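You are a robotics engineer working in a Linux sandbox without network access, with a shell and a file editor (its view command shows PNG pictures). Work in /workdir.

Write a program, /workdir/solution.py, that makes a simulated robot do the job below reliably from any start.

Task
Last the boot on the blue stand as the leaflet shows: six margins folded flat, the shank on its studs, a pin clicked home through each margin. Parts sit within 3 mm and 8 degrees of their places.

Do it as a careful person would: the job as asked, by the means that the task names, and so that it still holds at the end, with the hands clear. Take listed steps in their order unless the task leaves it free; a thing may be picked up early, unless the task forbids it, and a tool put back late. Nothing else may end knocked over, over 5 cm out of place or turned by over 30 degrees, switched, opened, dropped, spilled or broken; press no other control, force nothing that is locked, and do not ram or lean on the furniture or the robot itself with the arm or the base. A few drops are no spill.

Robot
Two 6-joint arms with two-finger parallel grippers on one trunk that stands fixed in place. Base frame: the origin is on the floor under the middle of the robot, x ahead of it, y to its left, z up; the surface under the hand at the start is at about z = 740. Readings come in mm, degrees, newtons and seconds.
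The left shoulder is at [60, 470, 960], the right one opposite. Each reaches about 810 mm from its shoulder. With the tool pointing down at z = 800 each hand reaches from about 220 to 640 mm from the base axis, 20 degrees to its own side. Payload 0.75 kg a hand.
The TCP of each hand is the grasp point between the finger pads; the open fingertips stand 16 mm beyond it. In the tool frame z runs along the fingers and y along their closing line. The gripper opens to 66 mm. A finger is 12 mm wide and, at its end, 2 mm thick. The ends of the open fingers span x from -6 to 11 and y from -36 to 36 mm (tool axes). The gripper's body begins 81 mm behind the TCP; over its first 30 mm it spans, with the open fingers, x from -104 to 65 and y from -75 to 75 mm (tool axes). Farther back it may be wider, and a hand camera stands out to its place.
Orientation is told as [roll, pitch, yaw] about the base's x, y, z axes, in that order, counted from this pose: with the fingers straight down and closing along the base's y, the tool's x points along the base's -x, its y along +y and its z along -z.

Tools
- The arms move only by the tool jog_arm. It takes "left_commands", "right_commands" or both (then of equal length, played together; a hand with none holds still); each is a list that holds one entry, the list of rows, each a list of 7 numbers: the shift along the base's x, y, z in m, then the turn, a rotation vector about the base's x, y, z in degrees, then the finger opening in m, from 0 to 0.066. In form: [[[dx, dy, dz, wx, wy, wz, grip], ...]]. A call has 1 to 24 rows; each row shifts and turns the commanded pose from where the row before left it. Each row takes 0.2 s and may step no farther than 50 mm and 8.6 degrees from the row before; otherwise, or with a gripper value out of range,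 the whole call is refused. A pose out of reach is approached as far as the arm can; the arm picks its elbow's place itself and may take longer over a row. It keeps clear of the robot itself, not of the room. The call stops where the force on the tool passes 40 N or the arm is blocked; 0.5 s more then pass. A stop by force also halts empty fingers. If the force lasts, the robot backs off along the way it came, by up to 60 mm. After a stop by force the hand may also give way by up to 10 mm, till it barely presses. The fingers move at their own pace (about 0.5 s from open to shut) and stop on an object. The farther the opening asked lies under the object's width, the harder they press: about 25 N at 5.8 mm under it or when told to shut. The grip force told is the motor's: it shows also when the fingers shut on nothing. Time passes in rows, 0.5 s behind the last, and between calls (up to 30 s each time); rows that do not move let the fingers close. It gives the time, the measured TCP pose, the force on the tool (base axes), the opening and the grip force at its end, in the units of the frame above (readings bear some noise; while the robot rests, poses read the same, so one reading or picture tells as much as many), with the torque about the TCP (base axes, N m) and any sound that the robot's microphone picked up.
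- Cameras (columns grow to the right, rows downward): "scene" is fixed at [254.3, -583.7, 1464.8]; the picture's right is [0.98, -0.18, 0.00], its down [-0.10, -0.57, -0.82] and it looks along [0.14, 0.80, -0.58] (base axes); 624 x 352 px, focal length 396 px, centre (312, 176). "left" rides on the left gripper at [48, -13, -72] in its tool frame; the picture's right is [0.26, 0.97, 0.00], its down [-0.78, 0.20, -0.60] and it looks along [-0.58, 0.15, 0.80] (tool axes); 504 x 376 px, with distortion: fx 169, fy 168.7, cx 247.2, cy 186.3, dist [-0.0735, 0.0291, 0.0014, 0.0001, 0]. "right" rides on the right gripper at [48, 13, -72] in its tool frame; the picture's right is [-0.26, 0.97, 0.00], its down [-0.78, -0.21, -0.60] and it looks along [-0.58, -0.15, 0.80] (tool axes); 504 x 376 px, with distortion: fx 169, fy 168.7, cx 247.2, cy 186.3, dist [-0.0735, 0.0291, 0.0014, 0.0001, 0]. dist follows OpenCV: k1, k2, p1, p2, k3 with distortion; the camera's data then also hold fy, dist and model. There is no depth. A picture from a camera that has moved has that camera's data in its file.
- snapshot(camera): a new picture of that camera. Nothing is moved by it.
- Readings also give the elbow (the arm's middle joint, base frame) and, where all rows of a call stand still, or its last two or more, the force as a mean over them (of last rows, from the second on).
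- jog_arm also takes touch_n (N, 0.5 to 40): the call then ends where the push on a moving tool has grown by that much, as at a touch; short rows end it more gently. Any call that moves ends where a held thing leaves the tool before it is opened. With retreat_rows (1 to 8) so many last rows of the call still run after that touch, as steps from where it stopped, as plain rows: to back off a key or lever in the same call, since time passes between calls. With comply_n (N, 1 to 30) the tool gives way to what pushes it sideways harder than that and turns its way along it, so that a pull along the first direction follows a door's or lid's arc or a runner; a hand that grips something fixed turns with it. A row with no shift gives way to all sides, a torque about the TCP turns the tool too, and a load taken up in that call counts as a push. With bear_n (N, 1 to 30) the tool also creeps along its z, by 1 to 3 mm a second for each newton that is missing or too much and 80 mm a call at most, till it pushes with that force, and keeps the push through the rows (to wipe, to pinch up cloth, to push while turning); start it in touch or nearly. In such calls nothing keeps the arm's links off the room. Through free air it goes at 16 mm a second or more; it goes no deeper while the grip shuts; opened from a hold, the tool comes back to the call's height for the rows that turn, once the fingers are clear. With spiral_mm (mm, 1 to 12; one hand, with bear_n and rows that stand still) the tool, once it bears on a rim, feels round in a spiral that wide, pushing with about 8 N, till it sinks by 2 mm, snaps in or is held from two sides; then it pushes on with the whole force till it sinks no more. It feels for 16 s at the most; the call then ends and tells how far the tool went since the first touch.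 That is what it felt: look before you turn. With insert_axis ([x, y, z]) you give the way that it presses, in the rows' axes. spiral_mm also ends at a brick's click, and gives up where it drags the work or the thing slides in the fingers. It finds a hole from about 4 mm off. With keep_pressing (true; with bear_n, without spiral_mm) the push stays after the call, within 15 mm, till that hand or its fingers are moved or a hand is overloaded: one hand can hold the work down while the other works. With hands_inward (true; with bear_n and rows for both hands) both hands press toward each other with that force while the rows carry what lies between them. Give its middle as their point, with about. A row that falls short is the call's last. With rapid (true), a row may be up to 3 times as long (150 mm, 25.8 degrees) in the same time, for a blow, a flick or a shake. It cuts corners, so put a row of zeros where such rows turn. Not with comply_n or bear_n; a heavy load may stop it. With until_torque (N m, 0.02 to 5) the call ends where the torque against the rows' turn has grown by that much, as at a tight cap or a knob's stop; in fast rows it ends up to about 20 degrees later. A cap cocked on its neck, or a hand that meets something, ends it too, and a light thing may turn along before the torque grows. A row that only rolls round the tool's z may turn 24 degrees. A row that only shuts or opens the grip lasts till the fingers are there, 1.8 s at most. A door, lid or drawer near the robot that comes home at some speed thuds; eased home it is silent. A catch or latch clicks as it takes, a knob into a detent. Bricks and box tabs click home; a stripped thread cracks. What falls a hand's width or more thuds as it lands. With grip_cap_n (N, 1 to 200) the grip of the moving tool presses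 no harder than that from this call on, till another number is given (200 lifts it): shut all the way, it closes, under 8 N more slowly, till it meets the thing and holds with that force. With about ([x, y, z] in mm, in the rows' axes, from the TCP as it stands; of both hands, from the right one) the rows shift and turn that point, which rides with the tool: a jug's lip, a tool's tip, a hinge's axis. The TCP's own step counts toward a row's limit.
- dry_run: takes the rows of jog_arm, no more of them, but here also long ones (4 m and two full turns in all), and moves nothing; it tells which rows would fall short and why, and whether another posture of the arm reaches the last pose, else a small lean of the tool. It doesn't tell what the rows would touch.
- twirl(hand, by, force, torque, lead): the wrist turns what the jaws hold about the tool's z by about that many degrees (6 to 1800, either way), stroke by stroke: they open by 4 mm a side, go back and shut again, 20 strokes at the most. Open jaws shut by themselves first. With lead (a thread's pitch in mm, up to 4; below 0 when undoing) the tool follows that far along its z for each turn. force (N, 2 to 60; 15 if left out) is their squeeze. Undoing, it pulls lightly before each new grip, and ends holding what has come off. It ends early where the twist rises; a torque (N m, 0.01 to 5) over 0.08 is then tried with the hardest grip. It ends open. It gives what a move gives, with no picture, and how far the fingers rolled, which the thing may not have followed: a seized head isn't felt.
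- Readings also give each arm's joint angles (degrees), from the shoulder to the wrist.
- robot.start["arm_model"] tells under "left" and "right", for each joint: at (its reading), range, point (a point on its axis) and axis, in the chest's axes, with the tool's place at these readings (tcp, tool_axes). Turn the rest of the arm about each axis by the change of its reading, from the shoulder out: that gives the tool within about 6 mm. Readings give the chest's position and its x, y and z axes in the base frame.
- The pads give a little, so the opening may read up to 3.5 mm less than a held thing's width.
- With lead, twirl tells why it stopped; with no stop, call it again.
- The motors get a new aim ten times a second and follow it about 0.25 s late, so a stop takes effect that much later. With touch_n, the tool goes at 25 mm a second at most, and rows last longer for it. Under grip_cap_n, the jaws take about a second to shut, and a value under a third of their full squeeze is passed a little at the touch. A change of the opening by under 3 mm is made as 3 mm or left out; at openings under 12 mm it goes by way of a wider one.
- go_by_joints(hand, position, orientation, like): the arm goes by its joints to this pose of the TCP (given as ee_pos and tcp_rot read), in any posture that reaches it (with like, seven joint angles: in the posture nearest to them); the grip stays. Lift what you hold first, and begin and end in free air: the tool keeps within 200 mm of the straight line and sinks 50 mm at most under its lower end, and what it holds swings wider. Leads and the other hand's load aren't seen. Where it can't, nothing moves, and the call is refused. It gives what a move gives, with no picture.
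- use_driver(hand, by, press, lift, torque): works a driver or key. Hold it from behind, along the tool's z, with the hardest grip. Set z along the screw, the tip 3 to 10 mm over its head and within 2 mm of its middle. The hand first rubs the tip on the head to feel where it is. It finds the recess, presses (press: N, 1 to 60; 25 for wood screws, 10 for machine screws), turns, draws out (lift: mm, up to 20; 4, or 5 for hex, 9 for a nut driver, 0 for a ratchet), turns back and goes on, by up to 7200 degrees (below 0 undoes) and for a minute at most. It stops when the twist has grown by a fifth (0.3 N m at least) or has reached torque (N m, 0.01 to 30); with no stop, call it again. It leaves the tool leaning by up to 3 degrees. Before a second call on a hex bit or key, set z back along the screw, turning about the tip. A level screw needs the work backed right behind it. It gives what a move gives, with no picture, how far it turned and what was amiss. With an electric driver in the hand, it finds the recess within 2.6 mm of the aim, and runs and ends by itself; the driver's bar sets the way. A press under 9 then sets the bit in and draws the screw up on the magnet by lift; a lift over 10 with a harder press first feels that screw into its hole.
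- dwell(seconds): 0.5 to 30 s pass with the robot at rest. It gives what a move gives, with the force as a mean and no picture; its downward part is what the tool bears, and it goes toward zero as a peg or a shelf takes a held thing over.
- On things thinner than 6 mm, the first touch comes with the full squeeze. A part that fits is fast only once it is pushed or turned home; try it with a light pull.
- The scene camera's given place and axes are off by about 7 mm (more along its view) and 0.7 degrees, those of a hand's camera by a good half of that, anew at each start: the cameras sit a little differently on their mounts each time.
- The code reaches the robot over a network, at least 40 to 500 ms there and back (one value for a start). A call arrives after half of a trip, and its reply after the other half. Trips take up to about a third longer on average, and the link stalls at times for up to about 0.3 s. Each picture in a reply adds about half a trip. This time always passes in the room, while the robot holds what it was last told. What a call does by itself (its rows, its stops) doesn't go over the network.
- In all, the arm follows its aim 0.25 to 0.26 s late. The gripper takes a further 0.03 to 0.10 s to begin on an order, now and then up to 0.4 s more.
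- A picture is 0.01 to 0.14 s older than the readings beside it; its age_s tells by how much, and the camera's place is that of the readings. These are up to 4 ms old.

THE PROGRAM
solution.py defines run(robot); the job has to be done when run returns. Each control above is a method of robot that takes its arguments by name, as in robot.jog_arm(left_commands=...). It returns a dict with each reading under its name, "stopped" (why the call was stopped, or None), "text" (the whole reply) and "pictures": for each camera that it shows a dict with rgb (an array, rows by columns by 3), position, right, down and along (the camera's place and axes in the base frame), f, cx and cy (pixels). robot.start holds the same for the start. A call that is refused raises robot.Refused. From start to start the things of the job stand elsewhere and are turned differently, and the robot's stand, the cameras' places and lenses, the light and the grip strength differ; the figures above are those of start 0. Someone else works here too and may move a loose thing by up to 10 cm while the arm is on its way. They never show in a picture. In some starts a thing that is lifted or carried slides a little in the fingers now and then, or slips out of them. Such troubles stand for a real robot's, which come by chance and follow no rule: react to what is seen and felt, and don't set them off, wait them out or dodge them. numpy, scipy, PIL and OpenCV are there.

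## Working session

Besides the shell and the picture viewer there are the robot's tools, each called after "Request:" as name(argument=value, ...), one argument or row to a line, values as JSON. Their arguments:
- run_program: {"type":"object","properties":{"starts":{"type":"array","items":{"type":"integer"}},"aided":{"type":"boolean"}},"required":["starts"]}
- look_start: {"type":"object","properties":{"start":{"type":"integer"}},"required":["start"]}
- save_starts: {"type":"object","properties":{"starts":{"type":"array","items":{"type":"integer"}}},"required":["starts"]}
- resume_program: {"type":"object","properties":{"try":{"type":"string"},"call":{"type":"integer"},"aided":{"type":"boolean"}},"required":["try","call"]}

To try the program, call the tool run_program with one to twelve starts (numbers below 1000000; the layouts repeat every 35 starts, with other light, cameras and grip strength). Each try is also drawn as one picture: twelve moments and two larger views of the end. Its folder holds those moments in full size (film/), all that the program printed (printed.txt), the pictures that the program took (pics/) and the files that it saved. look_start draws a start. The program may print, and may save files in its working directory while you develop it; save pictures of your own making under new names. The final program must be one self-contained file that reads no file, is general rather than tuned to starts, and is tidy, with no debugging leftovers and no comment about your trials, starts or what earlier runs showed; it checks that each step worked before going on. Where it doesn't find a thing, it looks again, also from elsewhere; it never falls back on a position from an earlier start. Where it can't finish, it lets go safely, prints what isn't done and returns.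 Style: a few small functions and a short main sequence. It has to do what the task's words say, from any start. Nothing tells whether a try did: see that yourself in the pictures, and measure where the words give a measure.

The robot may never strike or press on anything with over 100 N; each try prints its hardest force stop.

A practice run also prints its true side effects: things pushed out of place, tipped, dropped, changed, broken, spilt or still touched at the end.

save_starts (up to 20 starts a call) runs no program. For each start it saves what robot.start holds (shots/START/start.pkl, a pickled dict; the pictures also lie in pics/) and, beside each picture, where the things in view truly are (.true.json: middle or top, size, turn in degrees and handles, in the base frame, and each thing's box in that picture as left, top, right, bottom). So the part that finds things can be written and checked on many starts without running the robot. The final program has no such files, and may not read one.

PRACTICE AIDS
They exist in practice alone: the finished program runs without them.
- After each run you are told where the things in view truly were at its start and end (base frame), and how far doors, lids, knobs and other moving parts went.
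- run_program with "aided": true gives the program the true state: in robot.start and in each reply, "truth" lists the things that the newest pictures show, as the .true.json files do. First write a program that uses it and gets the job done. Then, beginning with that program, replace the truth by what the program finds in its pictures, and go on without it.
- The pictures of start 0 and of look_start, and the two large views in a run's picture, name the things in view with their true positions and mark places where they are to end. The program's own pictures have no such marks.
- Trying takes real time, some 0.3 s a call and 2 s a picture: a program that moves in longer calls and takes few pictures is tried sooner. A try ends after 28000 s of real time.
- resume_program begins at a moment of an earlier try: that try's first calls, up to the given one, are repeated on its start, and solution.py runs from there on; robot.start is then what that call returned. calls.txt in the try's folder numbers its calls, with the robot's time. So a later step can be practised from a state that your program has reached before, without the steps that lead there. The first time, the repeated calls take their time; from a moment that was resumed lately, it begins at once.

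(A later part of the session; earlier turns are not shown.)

```bash
cd /workdir && ls && wc -l src/*.py && cat mk.sh && cat src/p1_arm.py
```

```text
dev
mk.sh
mont.py
pics
runs
shots
solution.py
src
src_v1
start0
tab.py
up.py
v
    38 src/dbg.py
  1238 src/lib.py
   278 src/p1_arm.py
   161 src/p2_room.py
   187 src/p3_see.py
   104 src/p4_cal.py
   182 src/p5_find.py
   159 src/p6_handle.py
   167 src/p7_job.py
    15 src/t1.py
    64 src/t2.py
  2593 total
#!/bin/sh
cd /workdir && cat src/p[0-9]*.py > src/lib.py && cat src/lib.py src/dbg.py "$@" > solution.py && python -c "import ast;ast.parse(open('solution.py').read())"
"""Last the boot: fold six margins, set the shank on its studs, click six pins home.

Lengths are in mm, angles in degrees, forces in N. The arms first calibrate themselves with
their hand cameras; everything is then looked at again just before it is touched.
"""
from collections import namedtuple
from itertools import combinations, product

import cv2
import numpy as np
from scipy import ndimage, optimize

RAD = np.pi / 180
ORIGIN, UP = np.zeros(3), np.array([0, 0, 1.])
TABLE, SOLE = 740., 916.


class Trouble(Exception):
    """A step did not come off."""


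# ---------------------------------------------------------------- geometry

def rx(a):
    c, s = np.cos(a * RAD), np.sin(a * RAD)
    return np.array([[1, 0, 0], [0, c, -s], [0, s, c]])


def ry(a):
    c, s = np.cos(a * RAD), np.sin(a * RAD)
    return np.array([[c, 0, s], [0, 1, 0], [-s, 0, c]])


def rz(a):
    c, s = np.cos(a * RAD), np.sin(a * RAD)
    return np.array([[c, -s, 0], [s, c, 0], [0, 0, 1]])


def turn(vector):
    return cv2.Rodrigues(np.asarray(vector, float) * RAD)[0]


def rotvec(R):
    return cv2.Rodrigues(R)[0].ravel() / RAD


def norm(v):
    return np.linalg.norm(v, axis=-1)


def unit(v):
    return np.asarray(v, float) / norm(v)[..., None]


def bearing(v):
    return np.arctan2(v[1], v[0]) / RAD


def attitude(heading, tilt):
    """Tool axes with a level closing line; tilt > 0 leans the fingertips ahead, camera side low."""
    return rz(heading) @ ry(-tilt) @ np.diag([-1., 1., -1.])


class Pose(namedtuple('Pose', 'at axes')):
    """A place and three axes (the columns). A part's first axis runs along it, a pin's to its point."""

    def __call__(self, local):
        return self.at + np.asarray(local, float) @ self.axes.T

    def __mul__(self, other):
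        return Pose(self(other.at), self.axes @ other.axes)

    def inverse(self):
        return Pose(-self.at @ self.axes, self.axes.T)

    def moved(self, shift):
        return Pose(self.at + shift, self.axes)


# ---------------------------------------------------------------- the arms

SHOULDER = {'left': np.array([60, 470, 960.]), 'right': np.array([60, -470, 960.])}
UPPER, BEND, FORE, HAND = 305.94, 11.31, 300., 199.8
FLANGE = np.array([[0, 0, 1.], [0, 1, 0], [-1, 0, 0]])
LOW, HIGH = np.array([[-170, -100, 8, -160, 8, -168.], [170, 72, 160, 160, 120, 168.]])
SOFT = np.array([0.5, 0.26, 0.15, 1., 0.3, 1.])      # degrees that each joint gives per N m
TIP = np.array([3.4, 0, 16.])                        # middle of the fingers' ends, tool frame
TIP_EDGE = np.array([4.9, 0, 0])                     # from there to a fingertip's corner


def chain(shoulder, q):
    """The tool's pose, and a point and the direction of each joint's axis."""
    waist = rz(q[0])
    forearm = waist @ ry(q[1] + q[2] - 90)
    rolled = forearm @ rx(q[3])
    axes = rolled @ ry(q[4]) @ rx(q[5]) @ FLANGE
    elbow = shoulder + UPPER * (waist @ ry(q[1] + BEND))[:, 2]
    wrist = elbow + FORE * forearm[:, 0]
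    return (Pose(wrist + HAND * axes[:, 2], axes), np.array([shoulder, shoulder, elbow, wrist, wrist, wrist]),
            np.array([UP, waist[:, 1], waist[:, 1], forearm[:, 0], rolled[:, 1], axes[:, 2]]))


def jacobian(q, point=(0, 0, 0)):
    tool, places, axes = chain(ORIGIN, q)
    return np.vstack([np.cross(axes, tool(point) - places).T * RAD, axes.T])


def joints_for(shoulder, tool):
    """Joint angles for a tool pose; None if it is out of reach."""
    w = tool([0, 0, -HAND]) - shoulder
    d = norm(w)
    if not 120 < d < UPPER + FORE - 6:
        return None
    waist = bearing(w)
    upper = (np.arctan2(norm(w[:2]), w[2]) - np.arccos((UPPER**2 + d**2 - FORE**2) / (2 * UPPER * d))) / RAD - BEND
    elbow = np.arccos((d**2 - UPPER**2 - FORE**2) / (2 * UPPER * FORE)) / RAD + BEND
    M = (rz(waist) @ ry(upper + elbow - 90)).T @ tool.axes @ FLANGE.T
    q = np.array([waist, upper, elbow, bearing([-M[2, 0], M[1, 0]]),
                  np.arccos(np.clip(M[0, 0], -1, 1)) / RAD, bearing([M[0, 2], M[0, 1]])])
    return q if (q > LOW).all() and (q < HIGH).all() else None


def slack(q):
    """How far each joint's aim lies from where it rests, and its play in friction to either side."""
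    tool, places, _ = chain(ORIGIN, q)
    load = 9.81e-3 * norm((0.74 * places[2] + 1.21 * places[3] + 76 * tool.axes[:, 2])[:2])
    return (np.array([0, -0.05 - 0.13 * load, -0.1, 0, 0, 0]),
            np.array([0.13, 0.5 + 0.08 * load, 0.45, 0.17, 0.24, 0.13]))


def corner(tool):
    """The lower corner of the fingers' ends, tool frame."""
    return TIP - np.sign(tool.axes[2, 0]) * TIP_EDGE


def placed(point, at, axes):
    """The tool pose with these axes that has this point of the tool at that place."""
    return Pose(at - axes @ point, axes)


class Arm:
    """One arm. `error` is its calibration: joint offsets, the camera's shift and turn, the shoulder's shift."""

    def __init__(self, robot, side):
        self.robot, self.side = robot, side
        self.error, self.opening, self.way = np.zeros(15), 66., np.zeros(6)
        self.kind, self.held = None, None        # what it carries, and that part's pose in the tool frame
        self.clicks = 0
        self.read(robot.start)
        self.aim = self.raw + slack(self.raw)[0]
        picture = robot.start['pictures'][side]
        U, _, V = np.linalg.svd(np.array([picture['right'], picture['down'], picture['along']]).T)
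        self.mount = Pose(np.array([48.4, -12.6 if side == 'left' else 12.6, -72.4]), self.tool.axes.T @ U @ V)

    @property
    def q(self):
        return self.raw + self.error[:6]

    @property
    def shoulder(self):
        return SHOULDER[self.side] + self.error[12:]

    @property
    def tool(self):
        return chain(self.shoulder, self.q)[0]

    def read(self, reply):
        side = self.side
        q = np.delete(reply[side + '_joint angles'], 2) * ([-1, 1, 1, -1, 1, -1] if side == 'left' else 1)
        tool, J = chain(SHOULDER[side], q)[0], jacobian(q)
        roll, pitch, yaw = reply[side + '_tcp_rot']
        axes = rz(yaw) @ ry(pitch) @ rx(roll) @ attitude(0, 0)
        miss = np.r_[reply[side + '_ee_pos'] - tool.at, rotvec(axes @ tool.axes.T)]
        self.raw = q + np.linalg.solve(J.T @ J + np.eye(6), J.T @ miss)
        self.width = reply[side + '_gripper_width']
        self.stopped, self.clicked = reply.get('stopped'), 'heard: snap' in reply.get('text', '')
        self.clicks += self.clicked

    def send(self, aims, hold=0):
        """Lead the motors through these joint aims, then stand still for some rows."""
        rows, last = [], chain(ORIGIN, self.aim)[0]
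        for aim in aims:
            tool = chain(ORIGIN, aim)[0]
            shift, spin = tool.at - last.at, rotvec(tool.axes @ last.axes.T)
            n = int(max(norm(shift) / 48, norm(spin) / 8.3)) + 1
            rows += [[*map(float, shift / n / 1000), *map(float, spin / n), self.opening / 1000]] * n
            last, self.aim = tool, aim
        rows += [[0.] * 6 + [self.opening / 1000]] * hold
        for first in range(0, len(rows), 24):
            self.read(self.robot.jog_arm(**{self.side + '_commands': [rows[first:first + 24]]}))
            if self.stopped:
                self.aim = self.raw.copy()
                return

    def follow(self, path, hold=0, touching=False):
        """Go through these joint angles, aiming ahead of each joint by its sag and friction."""
        before, reached, aim, aims = self.q, self.q, self.aim, []
        for q in path:
            sag, play = slack(q)
            moves = np.abs(q - reached) > 0.05
            self.way = np.where(moves, np.sign(q - reached), self.way)
            reached = np.where(moves, q, reached)
            aim = np.where(moves, q - self.error[:6] + sag + self.way * play, aim)
            aims.append(aim)
        self.send(aims, hold)
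        if not touching and not self.stopped:
            sag, play = slack(self.q)
            lead = self.aim - self.raw - sag
            usual = np.where(np.abs(self.q - before) > 0.15, self.way * play, lead.clip(-play, play))
            self.aim = self.aim - 0.7 * (lead - usual)

    def joints(self, tool):
        q = joints_for(self.shoulder, tool)
        if q is None:
            raise Trouble('the %s arm does not reach that far' % self.side)
        return q

    def glide(self, goal, step=6., touching=False):
        """Go to a tool pose along a straight line. A stretched arm's friction may stop it on the way."""
        for _ in range(3):
            start = self.tool.at
            n = int(norm(goal.at - start) / step) + 1
            self.follow([self.joints(Pose(start + (goal.at - start) * k / n, goal.axes)) for k in range(1, n + 1)],
                        touching=touching)
            if touching or not self.stopped:
                return

    def nudge(self, point, at, touching=False):
        """Bring a point of the tool a few mm on, sparing the stiff joints a change of direction."""
        J, miss = jacobian(self.q, point)[:3], at - self.tool(point)
        ease = np.array([1, 0.15, 0.5, 1.5, 2, 0.3])
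        for _ in range(2):
            step = ease * (J.T @ np.linalg.solve(J @ np.diag(ease) @ J.T + 0.02 * np.eye(3), miss))
            ease = ease * np.where(step * self.way < 0, [0.6, 0.05, 0.2, 0.7, 0.6, 1], 1)
        self.follow([self.q + step], touching=touching)

    def settle(self, goal, point=TIP, within=0.5):
        """Bring a point of the tool to where it is in the goal pose, in free air."""
        q = self.joints(goal)
        for _ in range(6):
            miss, askew = norm(goal(point) - self.tool(point)), norm(rotvec(goal.axes @ self.tool.axes.T))
            if miss > 4 or askew > 1.6:
                self.follow([q])
            elif miss > within:
                self.nudge(point, goal(point))
            else:
                return

    def press(self, force, point, ahead=0.5):
        """Push with a point of the tool, and go on by `ahead` if what it touches gives way."""
        J = jacobian(self.q, point)
        sag, play = slack(self.q)
        step = np.linalg.solve(J.T @ J + 1e-3 * np.eye(6), J[:3].T @ unit(force))
        self.way = np.sign(step)
        aim = self.raw + sag + (step / 0.03).clip(-1, 1) * play + step * ahead + SOFT * (J[:3].T @ force) / RAD / 1000
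        self.send([(self.aim + aim) / 2, aim], hold=1)

    def touch(self, point, force=6.):
        """Let a point of the tool sink till it rests on something. Gives its height there."""
        for _ in range(6):
            height = self.tool(point)[2]
            self.press(-force * UP, point, ahead=1.)
            if height - self.tool(point)[2] < 0.4:
                break
        return self.tool(point)[2]

    def relax(self):
        self.send([self.raw + slack(self.raw)[0]], hold=1)

    def grip(self, opening):
        if opening != self.opening:
            self.opening = float(opening)
            self.send([], hold=3)

    def snap(self):
        return View(self, self.robot.snapshot(camera=self.side)['pictures'][self.side])
```

```bash
cd /workdir && cat src/p2_room.py src/p3_see.py
```

```text
# ---------------------------------------------------------------- keeping clear of things

# Balls that cover the gripper: x, y, z in the tool frame, radius, and the gap to keep.
HAND_BALLS = np.array([[-78, 0, -112, 30, 12], [-95, 0, -135, 32, 12], [-45, 0, -125, 28, 12], [0, 50, -100, 26, 12],
                       [0, -50, -100, 26, 12], [0, 0, -105, 35, 12], [46, 0, -88, 21, 12], [0, 0, -150, 35, 15]])
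FINGER_BALLS = np.array([[0.8, 1, 13, 2.2, 1.5], [6, 1, 13, 2.2, 1.5], [3, 3, 4, 5, 2], [2, 8, -12, 10, 4],
                         [0, 15, -40, 18, 8], [0, 20, -68, 23, 10]])
# Boxes: low corner, high corner, rounding. The boot, its stand and the neighbouring workplaces are told from
# the middle of the sole, toe to -y; the pin block from the middle of the shank on its rails, x along the shank.
STAND_BOXES = [([-46, -135, -66], [46, 112, 1], 20), ([-40, -10, -176], [40, 115, -40], 25),
               ([-14, -108, -176], [14, -76, -50], 10), ([-48, -150, -186], [48, 120, -167], 0),
               ([-150, -1000, -186], [150, -462, -160], 0), ([-35, -880, -186], [35, -660, -40], 0),
               ([-250, 270, -186], [300, 800, -100], 0)]
UPRIGHT_BOX = ([-42, -80, -10], [42, 80, 24], 4)
BLOCK_BOXES = [([-52, -120, -31], [52, -48, -1], 0), ([-52, -48, -31], [52, 24, -15], 0),
               ([-35, -27, -21], [-27, 27, -1], 0), ([27, -27, -21], [35, 27, -1], 0)]
PIN_BOX = ([-9, -9, -7], [9, 9, 7], 6)


class Room:
    """The two arms and what is known of the table."""

    def __init__(self, robot):
        self.left, self.right = self.arms = Arm(robot, 'left'), Arm(robot, 'right')
        self.boot, self.block, self.shank = None, None, None
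        self.pins, self.pinned = [], []      # the loose pins' places, the numbers of the holes that have a pin
        self.folded, self.seated = False, False
        self.mishaps = []                    # tool poses at which a grip went wrong

    def obstacles(self, but=None):
        """A function that tells how far points are from everything except the pin at `but`."""
        boxes = [(self.boot, box) for box in STAND_BOXES + [UPRIGHT_BOX] * (not self.folded)] if self.boot else []
        boxes += [(self.block, box) for box in BLOCK_BOXES] if self.block else []
        pins = self.pins + [self.boot(DOTS[k] + 17 * UP) for k in self.pinned]
        boxes += [(Pose(pin, np.eye(3)), PIN_BOX) for pin in pins if but is None or norm(pin - but) > 14]
        foot = max([self.boot.at[0] + 115] + [pin[0] + 45 for pin in self.pins]) if self.boot else 560
        middle = np.array([pose(np.add(low, high) / 2) for pose, (low, high, _) in boxes]).reshape(-1, 3)
        axes = np.array([pose.axes for pose, _ in boxes]).reshape(-1, 3, 3)
        half = np.array([np.subtract(high, low) / 2 - round_ for _, (low, high, round_) in boxes]).reshape(-1, 1, 3)
        rounding = np.array([box[2] for _, box in boxes]).reshape(-1, 1)

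        def distance(points):
            height = points[:, 2] - TABLE
            leaflet = np.maximum(0.86 * (foot - points[:, 0]) + 0.51 * height, height - 270)
            out = np.abs((points - middle[:, None]) @ axes) - half
            to_boxes = norm(np.maximum(out, 0)) + np.minimum(out.max(2, initial=-99), 0) - rounding
            return np.vstack([height, leaflet, to_boxes]).min(0)
        return distance

    def overhang(self, point):
        """How far a point is too near the table's front edge for a thing that may fall."""
        return max(0., self.boot.at[0] - 165 - point[0])


def balls(arm, q, opening):
    """Middles, radii and wanted gaps of the balls that cover hand and forearm."""
    tool, places, _ = chain(arm.shoulder, q)
    finger = FINGER_BALLS + [0, opening / 2, 0, 0, 0]
    table = np.vstack([finger, finger * [1, -1, 1, 1, 1], HAND_BALLS])
    forearm = np.linspace(places[3], places[2], 7)
    return np.vstack([tool(table[:, :3]), forearm]), np.r_[table[:, 3], [33] * 7], np.r_[table[:, 4], [15] * 7]


def stretch(arm, tool):
    return norm(tool([0, 0, -HAND]) - arm.shoulder)


def strain(arm, tool, distance, opening, margin=0.):
    """How awkward a tool pose is: stretched, near a joint's end or near an obstacle. inf if impossible."""
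    q = joints_for(arm.shoulder, tool)
    if q is None:
        return np.inf
    middles, radii, wanted = balls(arm, q, opening)
    gaps = distance(middles) - radii
    if gaps.min() < margin - 3:
        return np.inf
    return ((max(0, stretch(arm, tool) - 520) / 25) ** 2 + (max(0, 30 - q[4]) / 8) ** 2 + (max(0, abs(q[3]) - 100) / 15) ** 2
            + ((np.maximum(0, 8 - np.minimum(q - LOW, HIGH - q)) / 3) ** 2).sum()
            + 4 * (np.maximum(0, 1 - (gaps - margin) / wanted) ** 2).sum())


def cheapest(options, trouble):
    """The option with the lowest cost, which is its first entry."""
    best = min(options, key=lambda option: option[0], default=[np.inf])
    if best[0] == np.inf:
        raise Trouble(trouble)
    return best


def lifted(arm, q):
    """Postures over this one, drawn in as far as is needed, to pass things by."""
    tool = chain(arm.shoulder, q)[0]
    inward = unit((arm.shoulder - tool.at) * [1, 1, 0])
    found = [np.r_[q[0], -15, 95, q[3:]], np.r_[q[0], -15, 95, 0, 90, q[5]]]
    for rise, pull in ((50, 0), (110, 0), (190, 0), (260, 0), (20, 70), (120, 90), (230, 110)):
        options = (tool.moved(rise * UP + (pull + more) * inward) for more in (0, 25, 50, 90))
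        found += [joints_for(arm.shoulder, pose) for pose in options if stretch(arm, pose) < 565][:1]
    return [q for q in found if q is not None]


def steps(a, b):
    """Joint angles from a to b, a row's worth apart."""
    start, end = chain(ORIGIN, a)[0], chain(ORIGIN, b)[0]
    n = int(max(np.abs(b - a).max() / 6, norm(end.at - start.at) / 28, norm(rotvec(end.axes @ start.axes.T)) / 6)) + 1
    return list(np.linspace(a, b, n + 1)[1:])


def route(arm, room, goal):
    """The cheapest clear way to these joint angles, by up to two postures in between."""
    distance, costs = room.obstacles(), {}
    stops = [arm.q, goal] + lifted(arm, arm.q) + lifted(arm, goal)

    def gap(q):
        middles, radii, _ = balls(arm, q, max(arm.width, arm.opening))
        load = distance((chain(arm.shoulder, q)[0] * arm.held)(arm.kind.ends)).min() - 3 if arm.held else np.inf
        return min((distance(middles) - radii).min(), load)
    least = min(8, gap(arm.q) - 3, gap(goal) - 3)

    def leg(i, j):
        if (i, j) not in costs:
            path = steps(stops[i], stops[j])
            gaps = np.array([gap(q) for q in path])
            costs[i, j] = len(path) + 2 + ((np.maximum(0, 30 - gaps) / 5) ** 2).sum() + 1e4 * (gaps.min() < least)
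            if arm.held:
                costs[i, j] += sum(room.overhang(chain(arm.shoulder, q)[0].at) for q in path) / 10
        return costs[i, j]

    def total(way):
        return sum(leg(i, j) for i, j in zip(way, way[1:]))
    way = (0, 1)
    for more in (1, 2):
        if total(way) > len(steps(arm.q, goal)) + 14 * more:
            way = min([way] + [(0, *by, 1) for by in product(range(2, len(stops)), repeat=more)], key=total)
    if total(way) > 1e4:
        raise Trouble('the %s arm finds no clear way' % arm.side)
    path = [q for i, j in zip(way, way[1:]) for q in steps(stops[i], stops[j])]
    before = path[-2] if len(path) > 1 else arm.q
    return path[:-1] + [before + (goal - before) * part for part in (0.55, 0.87, 1)]


def drive(arm, room, tool):
    goal = arm.joints(tool)
    for _ in range(4):
        arm.follow(route(arm, room, goal), hold=1)
        if not arm.stopped and norm(arm.tool.at - tool.at) < 15:
            return
    raise Trouble('the %s arm is held up on its way' % arm.side)


def park(arm, room):
    home = Pose(arm.shoulder + [230, 0, 90], attitude(0, 0))
    if norm(arm.tool.at - home.at) > 40:
        drive(arm, room, home)


def travel(arm, room, tool):
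    """Take the tool to a pose through free air, with the other arm out of the way."""
    park(room.right if arm is room.left else room.left, room)
    drive(arm, room, tool)


# ---------------------------------------------------------------- seeing

SIGHT = np.array([-0.26, 0, 0.966])      # the middle of the camera's free view past the fingers, tool frame
# The insole's holes (near toe to heel, far toe to heel), the tack in its toe and its studs, told like the boot's boxes.
DOTS = np.array([[-29.1, -52.8, 0], [-23.8, 0.2, 0], [-19.7, 52.7, 0], [27.4, -52.9, 0], [24.1, 0.1, 0],
                 [20.5, 52.6, 0], [0.6, -91.4, -1], [0.23, -14.4, 3], [0.45, 52.6, 3]])


class View:
    """A hand camera's picture. Its place follows the arm's calibration."""

    def __init__(self, arm, picture):
        self.arm, self.raw = arm, arm.raw.copy()
        self.rgb = np.asarray(picture['rgb'], np.float32)
        self.lens = np.array([[picture['f'], 0, picture['cx'] - 0.5],
                              [0, picture.get('fy', picture['f']), picture['cy'] - 0.5], [0, 0, 1]])
        self.dist = np.array(picture.get('dist', np.zeros(5)), float)

    def camera(self, error=None):
        error, mount = self.arm.error if error is None else error, self.arm.mount
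        tool = chain(SHOULDER[self.arm.side] + error[12:], self.raw + error[:6])[0]
        return tool * Pose(mount.at + error[6:9], mount.axes @ turn(error[9:12]))

    def rays(self, pixels):
        """Directions in the camera's frame, scaled to a depth of 1."""
        seen = (np.reshape(pixels, (-1, 2)) - self.lens[:2, 2]) / np.diag(self.lens)[:2]
        flat = seen
        for _ in range(12):
            flat = flat + seen - self.distorted(flat)
        return np.c_[flat, np.ones(len(flat))]

    def distorted(self, flat):
        k1, k2, p1, p2, k3 = self.dist
        x, y = flat[..., 0], flat[..., 1]
        r = np.minimum(x * x + y * y, 4.5)
        gain = 1 + r * (k1 + r * (k2 + r * k3))
        return np.stack([x * gain + 2 * p1 * x * y + p2 * (r + 2 * x * x), y * gain + p1 * (r + 2 * y * y) + 2 * p2 * x * y], -1)

    def flat(self, points):
        local = self.camera().inverse()(points)
        return local[..., :2] / np.maximum(local[..., 2:], 1e-3)

    def pixels(self, points):
        return self.distorted(self.flat(points)) * np.diag(self.lens)[:2] + self.lens[:2, 2]

    def colours(self, points):
        """The picture's colours at these places (rows by columns by 3); black outside it."""
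        pixels = self.pixels(points).clip(-9, 9999).astype(np.float32)
        return cv2.remap(self.rgb, pixels[..., 0], pixels[..., 1], cv2.INTER_LINEAR)

    def on_level(self, rays, height):
        camera = self.camera()
        rays = rays @ camera.axes.T
        return camera.at + rays * ((height - camera.at[2]) / np.minimum(rays[:, 2:], -1e-3))


def level_grid(middle, half, cell):
    """Places on a level rectangle, rows along x."""
    x, y = (np.arange(-h, h + cell, cell) for h in half)
    return middle + np.stack(np.meshgrid(x, y, [0.], indexing='ij'), -1)[:, :, 0]


def dark_dots(view):
    """Rays to the small dark dots on white ground."""
    grey = view.rgb.mean(2)
    ground = cv2.morphologyEx(grey, cv2.MORPH_CLOSE, cv2.getStructuringElement(cv2.MORPH_ELLIPSE, (9, 9)))
    darkest = (grey == cv2.erode(grey, np.ones((5, 5)))) & (grey < 0.86 * ground) & (ground > 120)
    found = []
    for row, column in np.argwhere(darkest[7:-7, 7:-7]):
        patch = grey[row:row + 15, column:column + 15]
        shade = 0.4 * patch[7, 7] + 0.6 * ground[row + 7, column + 7] - patch
        labels, _ = ndimage.label(shade > 0, np.ones((3, 3)))
        dot = labels == labels[7, 7]
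        if dot.sum() == dot[1:-1, 1:-1].sum():
            found.append(np.add(ndimage.center_of_mass(shade * dot), [row, column])[::-1])
    return view.rays(found)


Blob = namedtuple('Blob', 'view ray size outline')


def red_blobs(view):
    """The whole red patches: the ray to the middle, the solid angle and the outline at a depth of 1."""
    red, green, blue = np.moveaxis(view.rgb, 2, 0)
    chroma = np.minimum(red - green, red - 2 * green + blue)
    labels, _ = ndimage.label(ndimage.binary_dilation(cv2.blur(chroma / (red + 20), (2, 2)) > 0.3))
    found = []
    for k, box in enumerate(ndimage.find_objects(labels), 1):
        if any(s.start < 2 or s.stop > n - 2 or s.stop - s.start > 130 for s, n in zip(box, labels.shape)):
            continue
        box = tuple(slice(s.start - 2, s.stop + 2) for s in box)
        patch = chroma[box] * ndimage.binary_dilation(labels[box] == k)
        cover = patch / np.maximum(cv2.dilate(patch, np.ones((5, 5))), 0.3 * patch.max() + 1)
        mask = cv2.resize(cover, None, fx=6, fy=6, interpolation=cv2.INTER_LINEAR) > 0.5
        contours = cv2.findContours(mask.astype(np.uint8), cv2.RETR_EXTERNAL, cv2.CHAIN_APPROX_SIMPLE)[0]
        if mask.sum() < 36 * 5:
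            continue
        hull = cv2.convexHull(max(contours, key=cv2.contourArea))[:, 0]
        outline = view.rays((hull + 0.5) / 6 - 0.5 + [box[1].start, box[0].start])[:, :2]
        m = cv2.moments((outline * 100).astype(np.float32))
        if m['m00'] > 0:
            ray = np.array([m['m10'] / m['m00'] / 100, m['m01'] / m['m00'] / 100, 1])
            found.append(Blob(view, ray, m['m00'] / 1e4 / norm(ray) ** 3, outline))
    return found


def pin_sized(blob, point):
    return 70 < blob.size * norm(point - blob.view.camera().at) ** 2 < 380


def triangulate(views):
    """The places of the pins that two or more of these pictures agree on, the surest first."""
    blobs = [blob for view in views for blob in red_blobs(view)]
    eyes = np.array([blob.view.camera().at for blob in blobs])
    rays = np.array([unit(blob.view.camera().axes @ blob.ray) for blob in blobs])

    def meeting(ids):
        across = np.eye(3) - rays[ids, :, None] * rays[ids, None]
        return np.linalg.solve(across.sum(0) + 1e-9 * np.eye(3), np.einsum('nij,nj->i', across, eyes[ids]))

    def witnesses(point):
        miss = norm(np.cross(point - eyes, rays)) / (3 + 0.012 * norm(point - eyes))
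        return [(k, miss[k]) for k in np.flatnonzero(miss < 1) if pin_sized(blobs[k], point)]
    options = []
    for i, j in combinations(range(len(blobs)), 2):
        if blobs[i].view is not blobs[j].view and rays[i] @ rays[j] < 0.99:
            point = meeting([i, j])
            if -8 < point[2] - TABLE < 40 or 0 < point[2] - SOLE < 25:
                seen = witnesses(point)
                options.append((sum(1.5 - miss for _, miss in seen) - abs(point[2] - TABLE - 6) / 400, [k for k, _ in seen]))
    pins, used = [], set()
    for _, ids in sorted(options, reverse=True):
        if len({blobs[k].view for k in ids}) >= 2 and not used & set(ids):
            used |= set(ids)
            point = meeting(ids)
            if all(norm(point - other) > 14 for other in pins):
                pins.append(point)
    return pins


def match(seen, known, gate):
    """Pairs of seen and known points that agree but for a shift under `gate` and a slight turn."""
    best, pairs = 0, []
    for i, j in product(range(len(seen)), range(len(known))):
        shift = (known[j] - seen[i])[:2]
        if norm(shift) < gate:
            miss = norm(seen[:, None, :2] + shift - known[:, :2]) / (3 + 0.09 * norm(known - known[j]))
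            score = np.maximum(0, 1.5 - miss.min(0)).sum() - norm(shift) / gate
            if score > best:
                best, pairs = score, [(miss[:, k].argmin(), k) for k in range(len(known)) if miss[:, k].min() < 1]
    return pairs


def viewpoint(arm, room, target, far, prefer, margin=20.):
    """The cost and the pose of a clear place for the tool that shows the target from about that far."""
    distance, best = room.obstacles(but=target), (np.inf, None)
    for heading, tilt, farther in product(range(-180, 180, 20), range(-30, 61, 10), (1, 1.4, 2)):
        tool = placed(arm.mount.at + far * farther * SIGHT, target, attitude(heading, tilt))
        cost = prefer(tool) + 8 * (farther - 1)
        if cost < best[0]:
            line = np.linspace(target, tool(arm.mount.at), 16)[3:]
            cost += strain(arm, tool, distance, 66, margin) + 3 * np.maximum(0, 1 - distance(line) / 12).sum()
            best = min(best, (cost, tool), key=lambda option: option[0])
    return best


def look(arm, room, target, far, prefer, margin=20.):
    _, tool = cheapest([viewpoint(arm, room, target, far, prefer, margin)], 'the %s camera gets no view' % arm.side)
    arm.opening = 66.
    travel(arm, room, tool)
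    return arm.snap()


def held_like(heading, tilt):
    return lambda tool: (norm(rotvec(tool.axes @ attitude(heading, tilt).T)) / 14) ** 2


def from_above(target, earlier):
    """Prefer steep views that differ from the earlier ones."""
    sights = np.array([unit(target - view.camera().at) for view in earlier]).reshape(-1, 3)

    def prefer(tool):
        sight = tool.axes @ SIGHT
        return 12 * (1 + sight[2]) + 25 * (np.maximum(0, 0.7 - norm(sights - sight)) ** 2).sum()
    return prefer
```

```bash
cd /workdir && cat src/p4_cal.py src/p5_find.py
```

```text
# ---------------------------------------------------------------- calibration

class Calibration:
    """Fits the arms' errors, the boot's pose and the pins' places to all that the cameras saw of them."""
    SPREAD = np.array([2.5, 1.5, 1.5, 2.5, 2.5, 2.5, 5, 5, 6, 0.5, 0.5, 0.5, 4, 4, 3])

    def __init__(self, room):
        self.room, self.pins, self.sightings = room, np.zeros((0, 3)), []

    def add(self, view, rays, marks):
        """`marks` numbers the insole's dots first, then the pins."""
        if len(marks):
            self.sightings.append((view, unit(np.array(rays)), np.array(marks)))

    def misses(self, x):
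        errors, pins = x[:30].reshape(2, 15), x[33:].reshape(-1, 3)
        marks = np.vstack([Pose(np.r_[x[30:32], SOLE], rz(x[32]))(DOTS), pins])
        out = [(errors / self.SPREAD).ravel(), [x[32] / 10], (pins - self.pins).ravel() / 30, (pins[:, 2] - TABLE - 6.5) / 1.5]
        for view, rays, ids in self.sightings:
            local = view.camera(errors[self.room.arms.index(view.arm)]).inverse()(marks[ids])
            vague = 0.0012 + np.where(ids < 7, 0.05, 0.3) / norm(local)
            out.append(((unit(local) - rays) / vague[:, None]).ravel())
        return np.concatenate(out)

    def fit(self):
        room = self.room
        x = np.r_[room.left.error, room.right.error, room.boot.at[:2], bearing(room.boot.axes[:, 0]), self.pins.ravel()]
        for loss, scale in (('soft_l1', 20), ('cauchy', 1.5)):
            x = optimize.least_squares(self.misses, x, loss=loss, f_scale=scale, x_scale='jac', max_nfev=8, ftol=1e-3).x
        room.left.error, room.right.error = x[:15], x[15:30]
        room.boot, self.pins = Pose(np.r_[x[30:32], SOLE], rz(x[32])), x[33:].reshape(-1, 3)
        room.pins = list(self.pins)


def find_boot(room):
    """Set the boot's rough pose from a picture of its white insole in the dark upper."""
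    cells = level_grid(ORIGIN, (60, 150), 3.)
    for at, heading in (([420, 220, 1100], 0), ([400, 80, 1080], -25), ([470, 330, 1090], -10)):
        travel(room.left, room, Pose(np.array(at, float), attitude(heading, 15)))
        grid = level_grid(np.array([470, at[1] - 30, SOLE]), (190, 360), 3.)
        grey, best = room.left.snap().colours(grid).mean(2), (0,)
        for yaw in range(-24, 25, 6):
            x, y, _ = np.moveaxis(cells @ rz(yaw), 2, 0)
            oval = (np.abs(x) / (29 - 0.05 * y)) ** 3 + (np.abs(y + 8) / 107) ** 3
            pattern = np.where(oval < 1, 1., np.where(oval < 3, -1., -0.2)).astype(np.float32)
            _, score, _, (column, row) = cv2.minMaxLoc(cv2.matchTemplate(grey, pattern, cv2.TM_CCOEFF_NORMED))
            best = max(best, (score, yaw, row, column))
        if best[0] > 0.5:
            room.boot = Pose(grid[best[2], best[3]] - cells[0, 0], rz(best[1]))
            return
    raise Trouble('the boot is not to be seen')


def calibrate_on_boot(room, calibration):
    good = 0
    for heading, tilt in ((0, 0), (-50, 10), (-100, 20), (-140, -10), (-70, 40), (-20, -20), (50, -10), (40, 30), (10, 40),
                          (-30, 30), (-90, 0), (20, 15), (-40, -10), (-110, 30)):
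        far, margin, least = (165, 35, 5) if good < 3 else (140, 12, 4)
        view = look(room.left, room, room.boot([0, -10, 0]), far, held_like(heading, tilt), margin)
        rays, marks = dark_dots(view), view.on_level((room.boot(DOTS) - view.camera().at) @ view.camera().axes, SOLE)
        pairs = match(view.on_level(rays, SOLE), marks, 30 if good < 5 else 12)
        if len(pairs) >= least:
            calibration.add(view, [rays[i] for i, _ in pairs], [j for _, j in pairs])
            calibration.fit()
            good += 1
        if good == 10:
            break
    if good < 6:
        raise Trouble('the holes in the insole are not to be seen')


def sight_pins(view, calibration, gate):
    """Add the known pins that this picture shows to the calibration. Gives their number."""
    blobs = [blob for blob in red_blobs(view) if pin_sized(blob, view.on_level(blob.ray[None], TABLE + 8)[0])]
    rays, camera = np.array([blob.ray for blob in blobs]).reshape(-1, 3), view.camera()
    pairs = match(view.on_level(rays, TABLE + 8), view.on_level((calibration.pins - camera.at) @ camera.axes, TABLE + 8), gate)
    if len(pairs) < (3 if gate > 25 else 1):
        return 0
    calibration.add(view, [rays[i] for i, _ in pairs], [len(DOTS) + j for _, j in pairs])
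    calibration.fit()
    return len(pairs)


def calibrate(room):
    """Find the boot and calibrate the left arm on it, then the right arm on the pins. Gives wide pictures of the table."""
    calibration = Calibration(room)
    find_boot(room)
    calibrate_on_boot(room, calibration)
    views = list(overviews(room.left, room))
    calibration.pins = np.array(loose_pins(room, views)).reshape(-1, 3)
    for view in views:
        sight_pins(view, calibration, 8)
    count = 0
    for view in overviews(room.right, room):
        count += sight_pins(view, calibration, 60 if count < 8 else 20)
        views.append(view)
    near = sorted(room.pins, key=lambda pin: norm(pin - [330, -200, TABLE]))[:2]
    for pin, (heading, tilt) in zip(near * 6, ((90, 20), (130, -10), (40, 40), (20, -20), (-30, 25), (-50, -10))):
        count += sight_pins(look(room.right, room, pin, 130, held_like(heading, tilt), 25), calibration, 20)
    if count < 12:
        raise Trouble('the right camera finds too few pins to calibrate on')
    return views


# ---------------------------------------------------------------- finding the parts

# Places on the table, told from the boot, with the hand's heading and tilt for a wide look at them.
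OVERVIEWS = {'left': [(100, -90, -80, 20), (-120, -40, -10, 0), (-130, -200, -70, 0), (20, -300, -40, 20), (-60, -370, -10, 20)],
             'right': [(-110, -380, 10, 0), (40, -340, 40, 15), (-100, -220, 70, 10), (90, -200, 70, 30)]}
RIMS = np.array([[x, 5.9 * np.cos(a * RAD), 5.9 * np.sin(a * RAD)] for x in (-9.7, 9.7) for a in range(0, 360, 15)])
SPOKES = np.array([rz(a)[:2, 0] for a in range(0, 360, 20)]).T


def overviews(arm, room):
    for x, y, heading, tilt in OVERVIEWS[arm.side]:
        yield look(arm, room, room.boot([x, y, TABLE - SOLE]), 290, held_like(heading, tilt), 35)


def loose_pins(room, views):
    """The places of the pins that are in no hole of the boot, the surest first."""
    def loose(at):
        x, y, _ = room.boot.inverse()(at)
        return -240 < x < 240 and -560 < y < 260 and all(norm(at - room.boot(DOTS[k] + 13 * UP)) > 10 for k in room.pinned)
    return [at for at in triangulate(views) if loose(at)][:6 - len(room.pinned)]


def blob_at(view, point, within):
    """The red patch nearest to the line of sight to a pin, in a list of one or none."""
    camera = view.camera()

    def miss(blob):
        return norm(np.cross(point - camera.at, unit(camera.axes @ blob.ray)))
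    return sorted((blob for blob in red_blobs(view) if miss(blob) < within and pin_sized(blob, point)), key=miss)[:1]


def outline_miss(blob, pin):
    """How a patch differs from the outline of this pin's head: by a shift at a depth of 1, and in shape, in pixels."""
    miss = (blob.outline @ SPOKES).max(0) - (blob.view.flat(pin(RIMS)) @ SPOKES).max(0)
    shift = SPOKES @ miss * 2 / len(miss)
    return shift, (miss - shift @ SPOKES) * blob.view.lens[0, 0]


def fit_pin(blobs, at):
    """The pose of the pin's head that fits these patches best, and how many pixels it misses their shape by."""
    def pose(x):
        return Pose(x[:3], rz(x[3]) @ ry(x[4]))

    def misses(x):
        shifts, shapes = zip(*(outline_miss(blob, pose(x)) for blob in blobs))
        return np.r_[np.ravel(shapes), np.ravel(shifts) * 120, (x[:3] - at) / 20, np.sin(2 * x[4] * RAD) * 2]
    fit = min((optimize.least_squares(misses, np.r_[at, start], loss='soft_l1', f_scale=0.5, x_scale=[1, 1, 1, 5, 5], ftol=1e-4,
                                      max_nfev=30) for start in ((0, 0), (45, 0), (90, 0), (135, 0), (0, 85))), key=lambda fit: fit.cost)
    return pose(fit.x), np.abs(fit.fun[:len(blobs) * SPOKES.shape[1]]).mean()


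def shaft(view, pin):
    """How plainly a thin bright or dark line stands out from the head along its first axis."""
    sight = unit(pin.at - view.camera().at)
    away = pin.axes[:, 0] @ sight
    hidden = 11.5 + 6 * max(away, 0) / np.sqrt(1.001 - away ** 2)
    if hidden > 17 or away < -0.75:
        return 0.
    line = pin(np.outer(np.linspace(hidden, 19, 8), [1, 0, 0]))
    strip = view.colours(line + np.arange(-4, 4.1, 0.5)[:, None, None] * unit(np.cross(pin.axes[:, 0], sight)))
    shade = np.log(strip.mean((1, 2)) + 20)
    steps_up = np.array([shade[5:-5] - shade[:-10], shade[5:-5] - shade[10:]])
    return max(0., steps_up.min(0).max(), (-steps_up).min(0).max())


def spot_pin(view, pin):
    """The pin's pose as this one picture corrects it, across the line of sight."""
    for blob in blob_at(view, pin.at, 7):
        shift, shape = outline_miss(blob, pin)
        camera = view.camera()
        sight = camera.axes @ np.r_[view.flat(pin.at) + shift, 1]
        ways = np.array([pin.axes[:, 0], unit(np.cross(pin.axes[:, 0], sight)), sight]).T
        if np.abs(shape).mean() < 2:
            return pin.moved(ways[:, :2] @ np.linalg.solve(ways, camera.at - pin.at)[:2])
    raise Trouble('the pin is not where it was')


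def nearer_arm(room, at):
    """The arm that gets the easier close look at a place; the left one if there is little in it."""
    return min(room.arms, key=lambda arm: viewpoint(arm, room, at, 115, from_above(at, []), 15)[0] + 2 * (arm is room.right))


def locate_pin(room, at):
    """Look at a pin from near till its pose is plain, and which end is its point."""
    arm, views, blobs = nearer_arm(room, at), [], []
    for _ in range(5):
        views.append(look(arm, room, at, 115, from_above(at, views), 15))
        blobs += blob_at(views[-1], at, 12)
        if len(views) - len(blobs) > 1:
            break
        if len(blobs) > 1:
            pin, miss = fit_pin(blobs, at)
            ways = [pin, pin * Pose(ORIGIN, rz(180))]
            ahead, behind = (sum(shaft(blob.view, way) for blob in blobs) + 0.2 * (way.axes[2, 0] < -0.8) for way in ways)
            if miss < 1 and abs(ahead - behind) > 0.12 / (len(blobs) - 1) + 0.3 * min(ahead, behind):
                return ways[int(behind > ahead)]
    raise Trouble('a pin is not plain to see')


def edge_field(views, plane, half, cell):
    """The edges that these pictures show on a plane (strength by cos and sin of twice their angle), and the tint."""
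    grid, total, weights = plane(level_grid(ORIGIN, half, cell)), 0, 1e-12
    for view in views:
        image = np.sqrt(view.colours(grid))
        slope = ((cv2.Sobel(image, -1, 0, 1) + 1j * cv2.Sobel(image, -1, 1, 0)) ** 2).sum(2) / (8 * cell) ** 2
        edge = slope / (np.abs(slope) + 0.25 * np.sqrt(np.abs(slope)) + 1e-9)
        lit = cv2.blur(image.max(2), (int(20 / cell) | 1,) * 2).clip(0, 10)
        weight = (lit ** 6 / norm(grid - view.camera().at) ** 3)[..., None]
        total = total + weight * np.dstack([edge.real, edge.imag, np.ptp(image, axis=2) / (image.max(2) + 1)])
        weights = weights + weight
    return np.float32(total / (weights + 0.002))


def shank_score(field, cell):
    """How plainly a shank shows at each cell of an edge field, lying along its rows' direction."""
    def mean(layer, x, y, length, width):
        blurred = cv2.blur(layer, (int(width / cell) | 1, int(length / cell) | 1))
        return cv2.warpAffine(blurred, np.float32([[1, 0, -y / cell], [0, 1, -x / cell]]), blurred.shape[::-1])
    crosswise, tint = field
    sides = [-mean(crosswise, x, y, 40, 0) for x in (-22, 22) for y in (-6.5, 6.5)]
    caps = [mean(crosswise, x, 0, 0, 7) for x in (-47.6, 47.6)]
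    holes = [mean(crosswise, x, 0, 0, 2) for x in (-35.6, -31.4, 31.4, 35.6)]
    beyond = [-mean(crosswise, x, y, 8, 0) for x in (-55, 55) for y in (-6.5, 6.5)]
    score = np.mean(sides, 0) + np.min(sides, 0) + np.mean(caps, 0) + np.mean(holes, 0) - np.mean(beyond, 0).clip(0)
    return score * (1 - 3 * mean(tint, 0, 0, 84, 8)).clip(0)


def best_shank(views, plane, reach, cell, rises=(0,), spins=(0,)):
    """The score and the pose of the likeliest shank within reach of a plane's middle, at these heights and turns."""
    half, options = cell * np.ceil((norm(np.array(reach)) + 64) / cell), []
    places = level_grid(ORIGIN, (half, half), cell)
    for rise in rises:
        field = edge_field(views, plane.moved(rise * UP), (half, half), cell)
        for spin in spins:
            spun = places @ rz(spin).T
            turned = cv2.remap(field, *np.float32((spun[..., 1::-1] + half) / cell).transpose(2, 0, 1), cv2.INTER_LINEAR)
            score = shank_score((turned[..., :2] @ np.float32(rz(2 * spin)[:2, 0]), turned[..., 2]), cell)
            score *= (np.abs(spun[..., :2]) <= reach).all(2)
            options.append((score.max(), plane.moved(rise * UP) * Pose(spun.reshape(-1, 3)[score.argmax()], rz(spin))))
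    return max(options, key=lambda option: option[0])


def spot_shank(view, shank):
    score, seen = best_shank([view], shank, (9, 4), 0.5)
    if score < 0.4:
        raise Trouble('the shank is not where it was')
    return seen


def locate_shank(room, shank):
    """Look at the shank from near, for its exact pose."""
    arm, views = nearer_arm(room, shank.at), []
    for _ in range(2):
        views.append(look(arm, room, shank.at, 125, from_above(shank.at, views), 15))
    _, shank = best_shank(views, shank, (15, 15), 1., range(-4, 5, 2), range(-12, 13, 2))
    score, shank = best_shank(views, shank, (3, 3), 0.5, range(-2, 3), np.arange(-2, 2.1, 0.5))
    if score < 1.1:
        raise Trouble('the shank is not plain to see')
    return shank


def boot_views(room):
    for heading, tilt in ((-80, 5), (-10, 10), (-45, 35)):
        yield look(room.left, room, room.boot([0, 5, 0]), 140, held_like(heading, tilt), 15)


def survey(room, views):
    """Note where the loose pins lie, and the shank unless it is seated: on its rails, the table or the sole."""
    room.pins = loose_pins(room, views)
    if not room.seated:
        places = [([0, -200, TABLE - SOLE + 21], 200), ([0, -200, TABLE - SOLE + 1], 200), ([0, 0, 5], 70)]
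        found = [best_shank(views, [Pose(room.boot(at), rz(yaw)) for yaw in range(-177, 0, 6)], (reach, reach), 2.)
                 for at, reach in places]
        room.shank = max(found, key=lambda option: option[0])[1]
        if room.shank is found[0][1]:
            room.block = room.shank


def look_round(room):
    survey(room, [*boot_views(room), *overviews(room.left, room), *overviews(room.right, room)])
```

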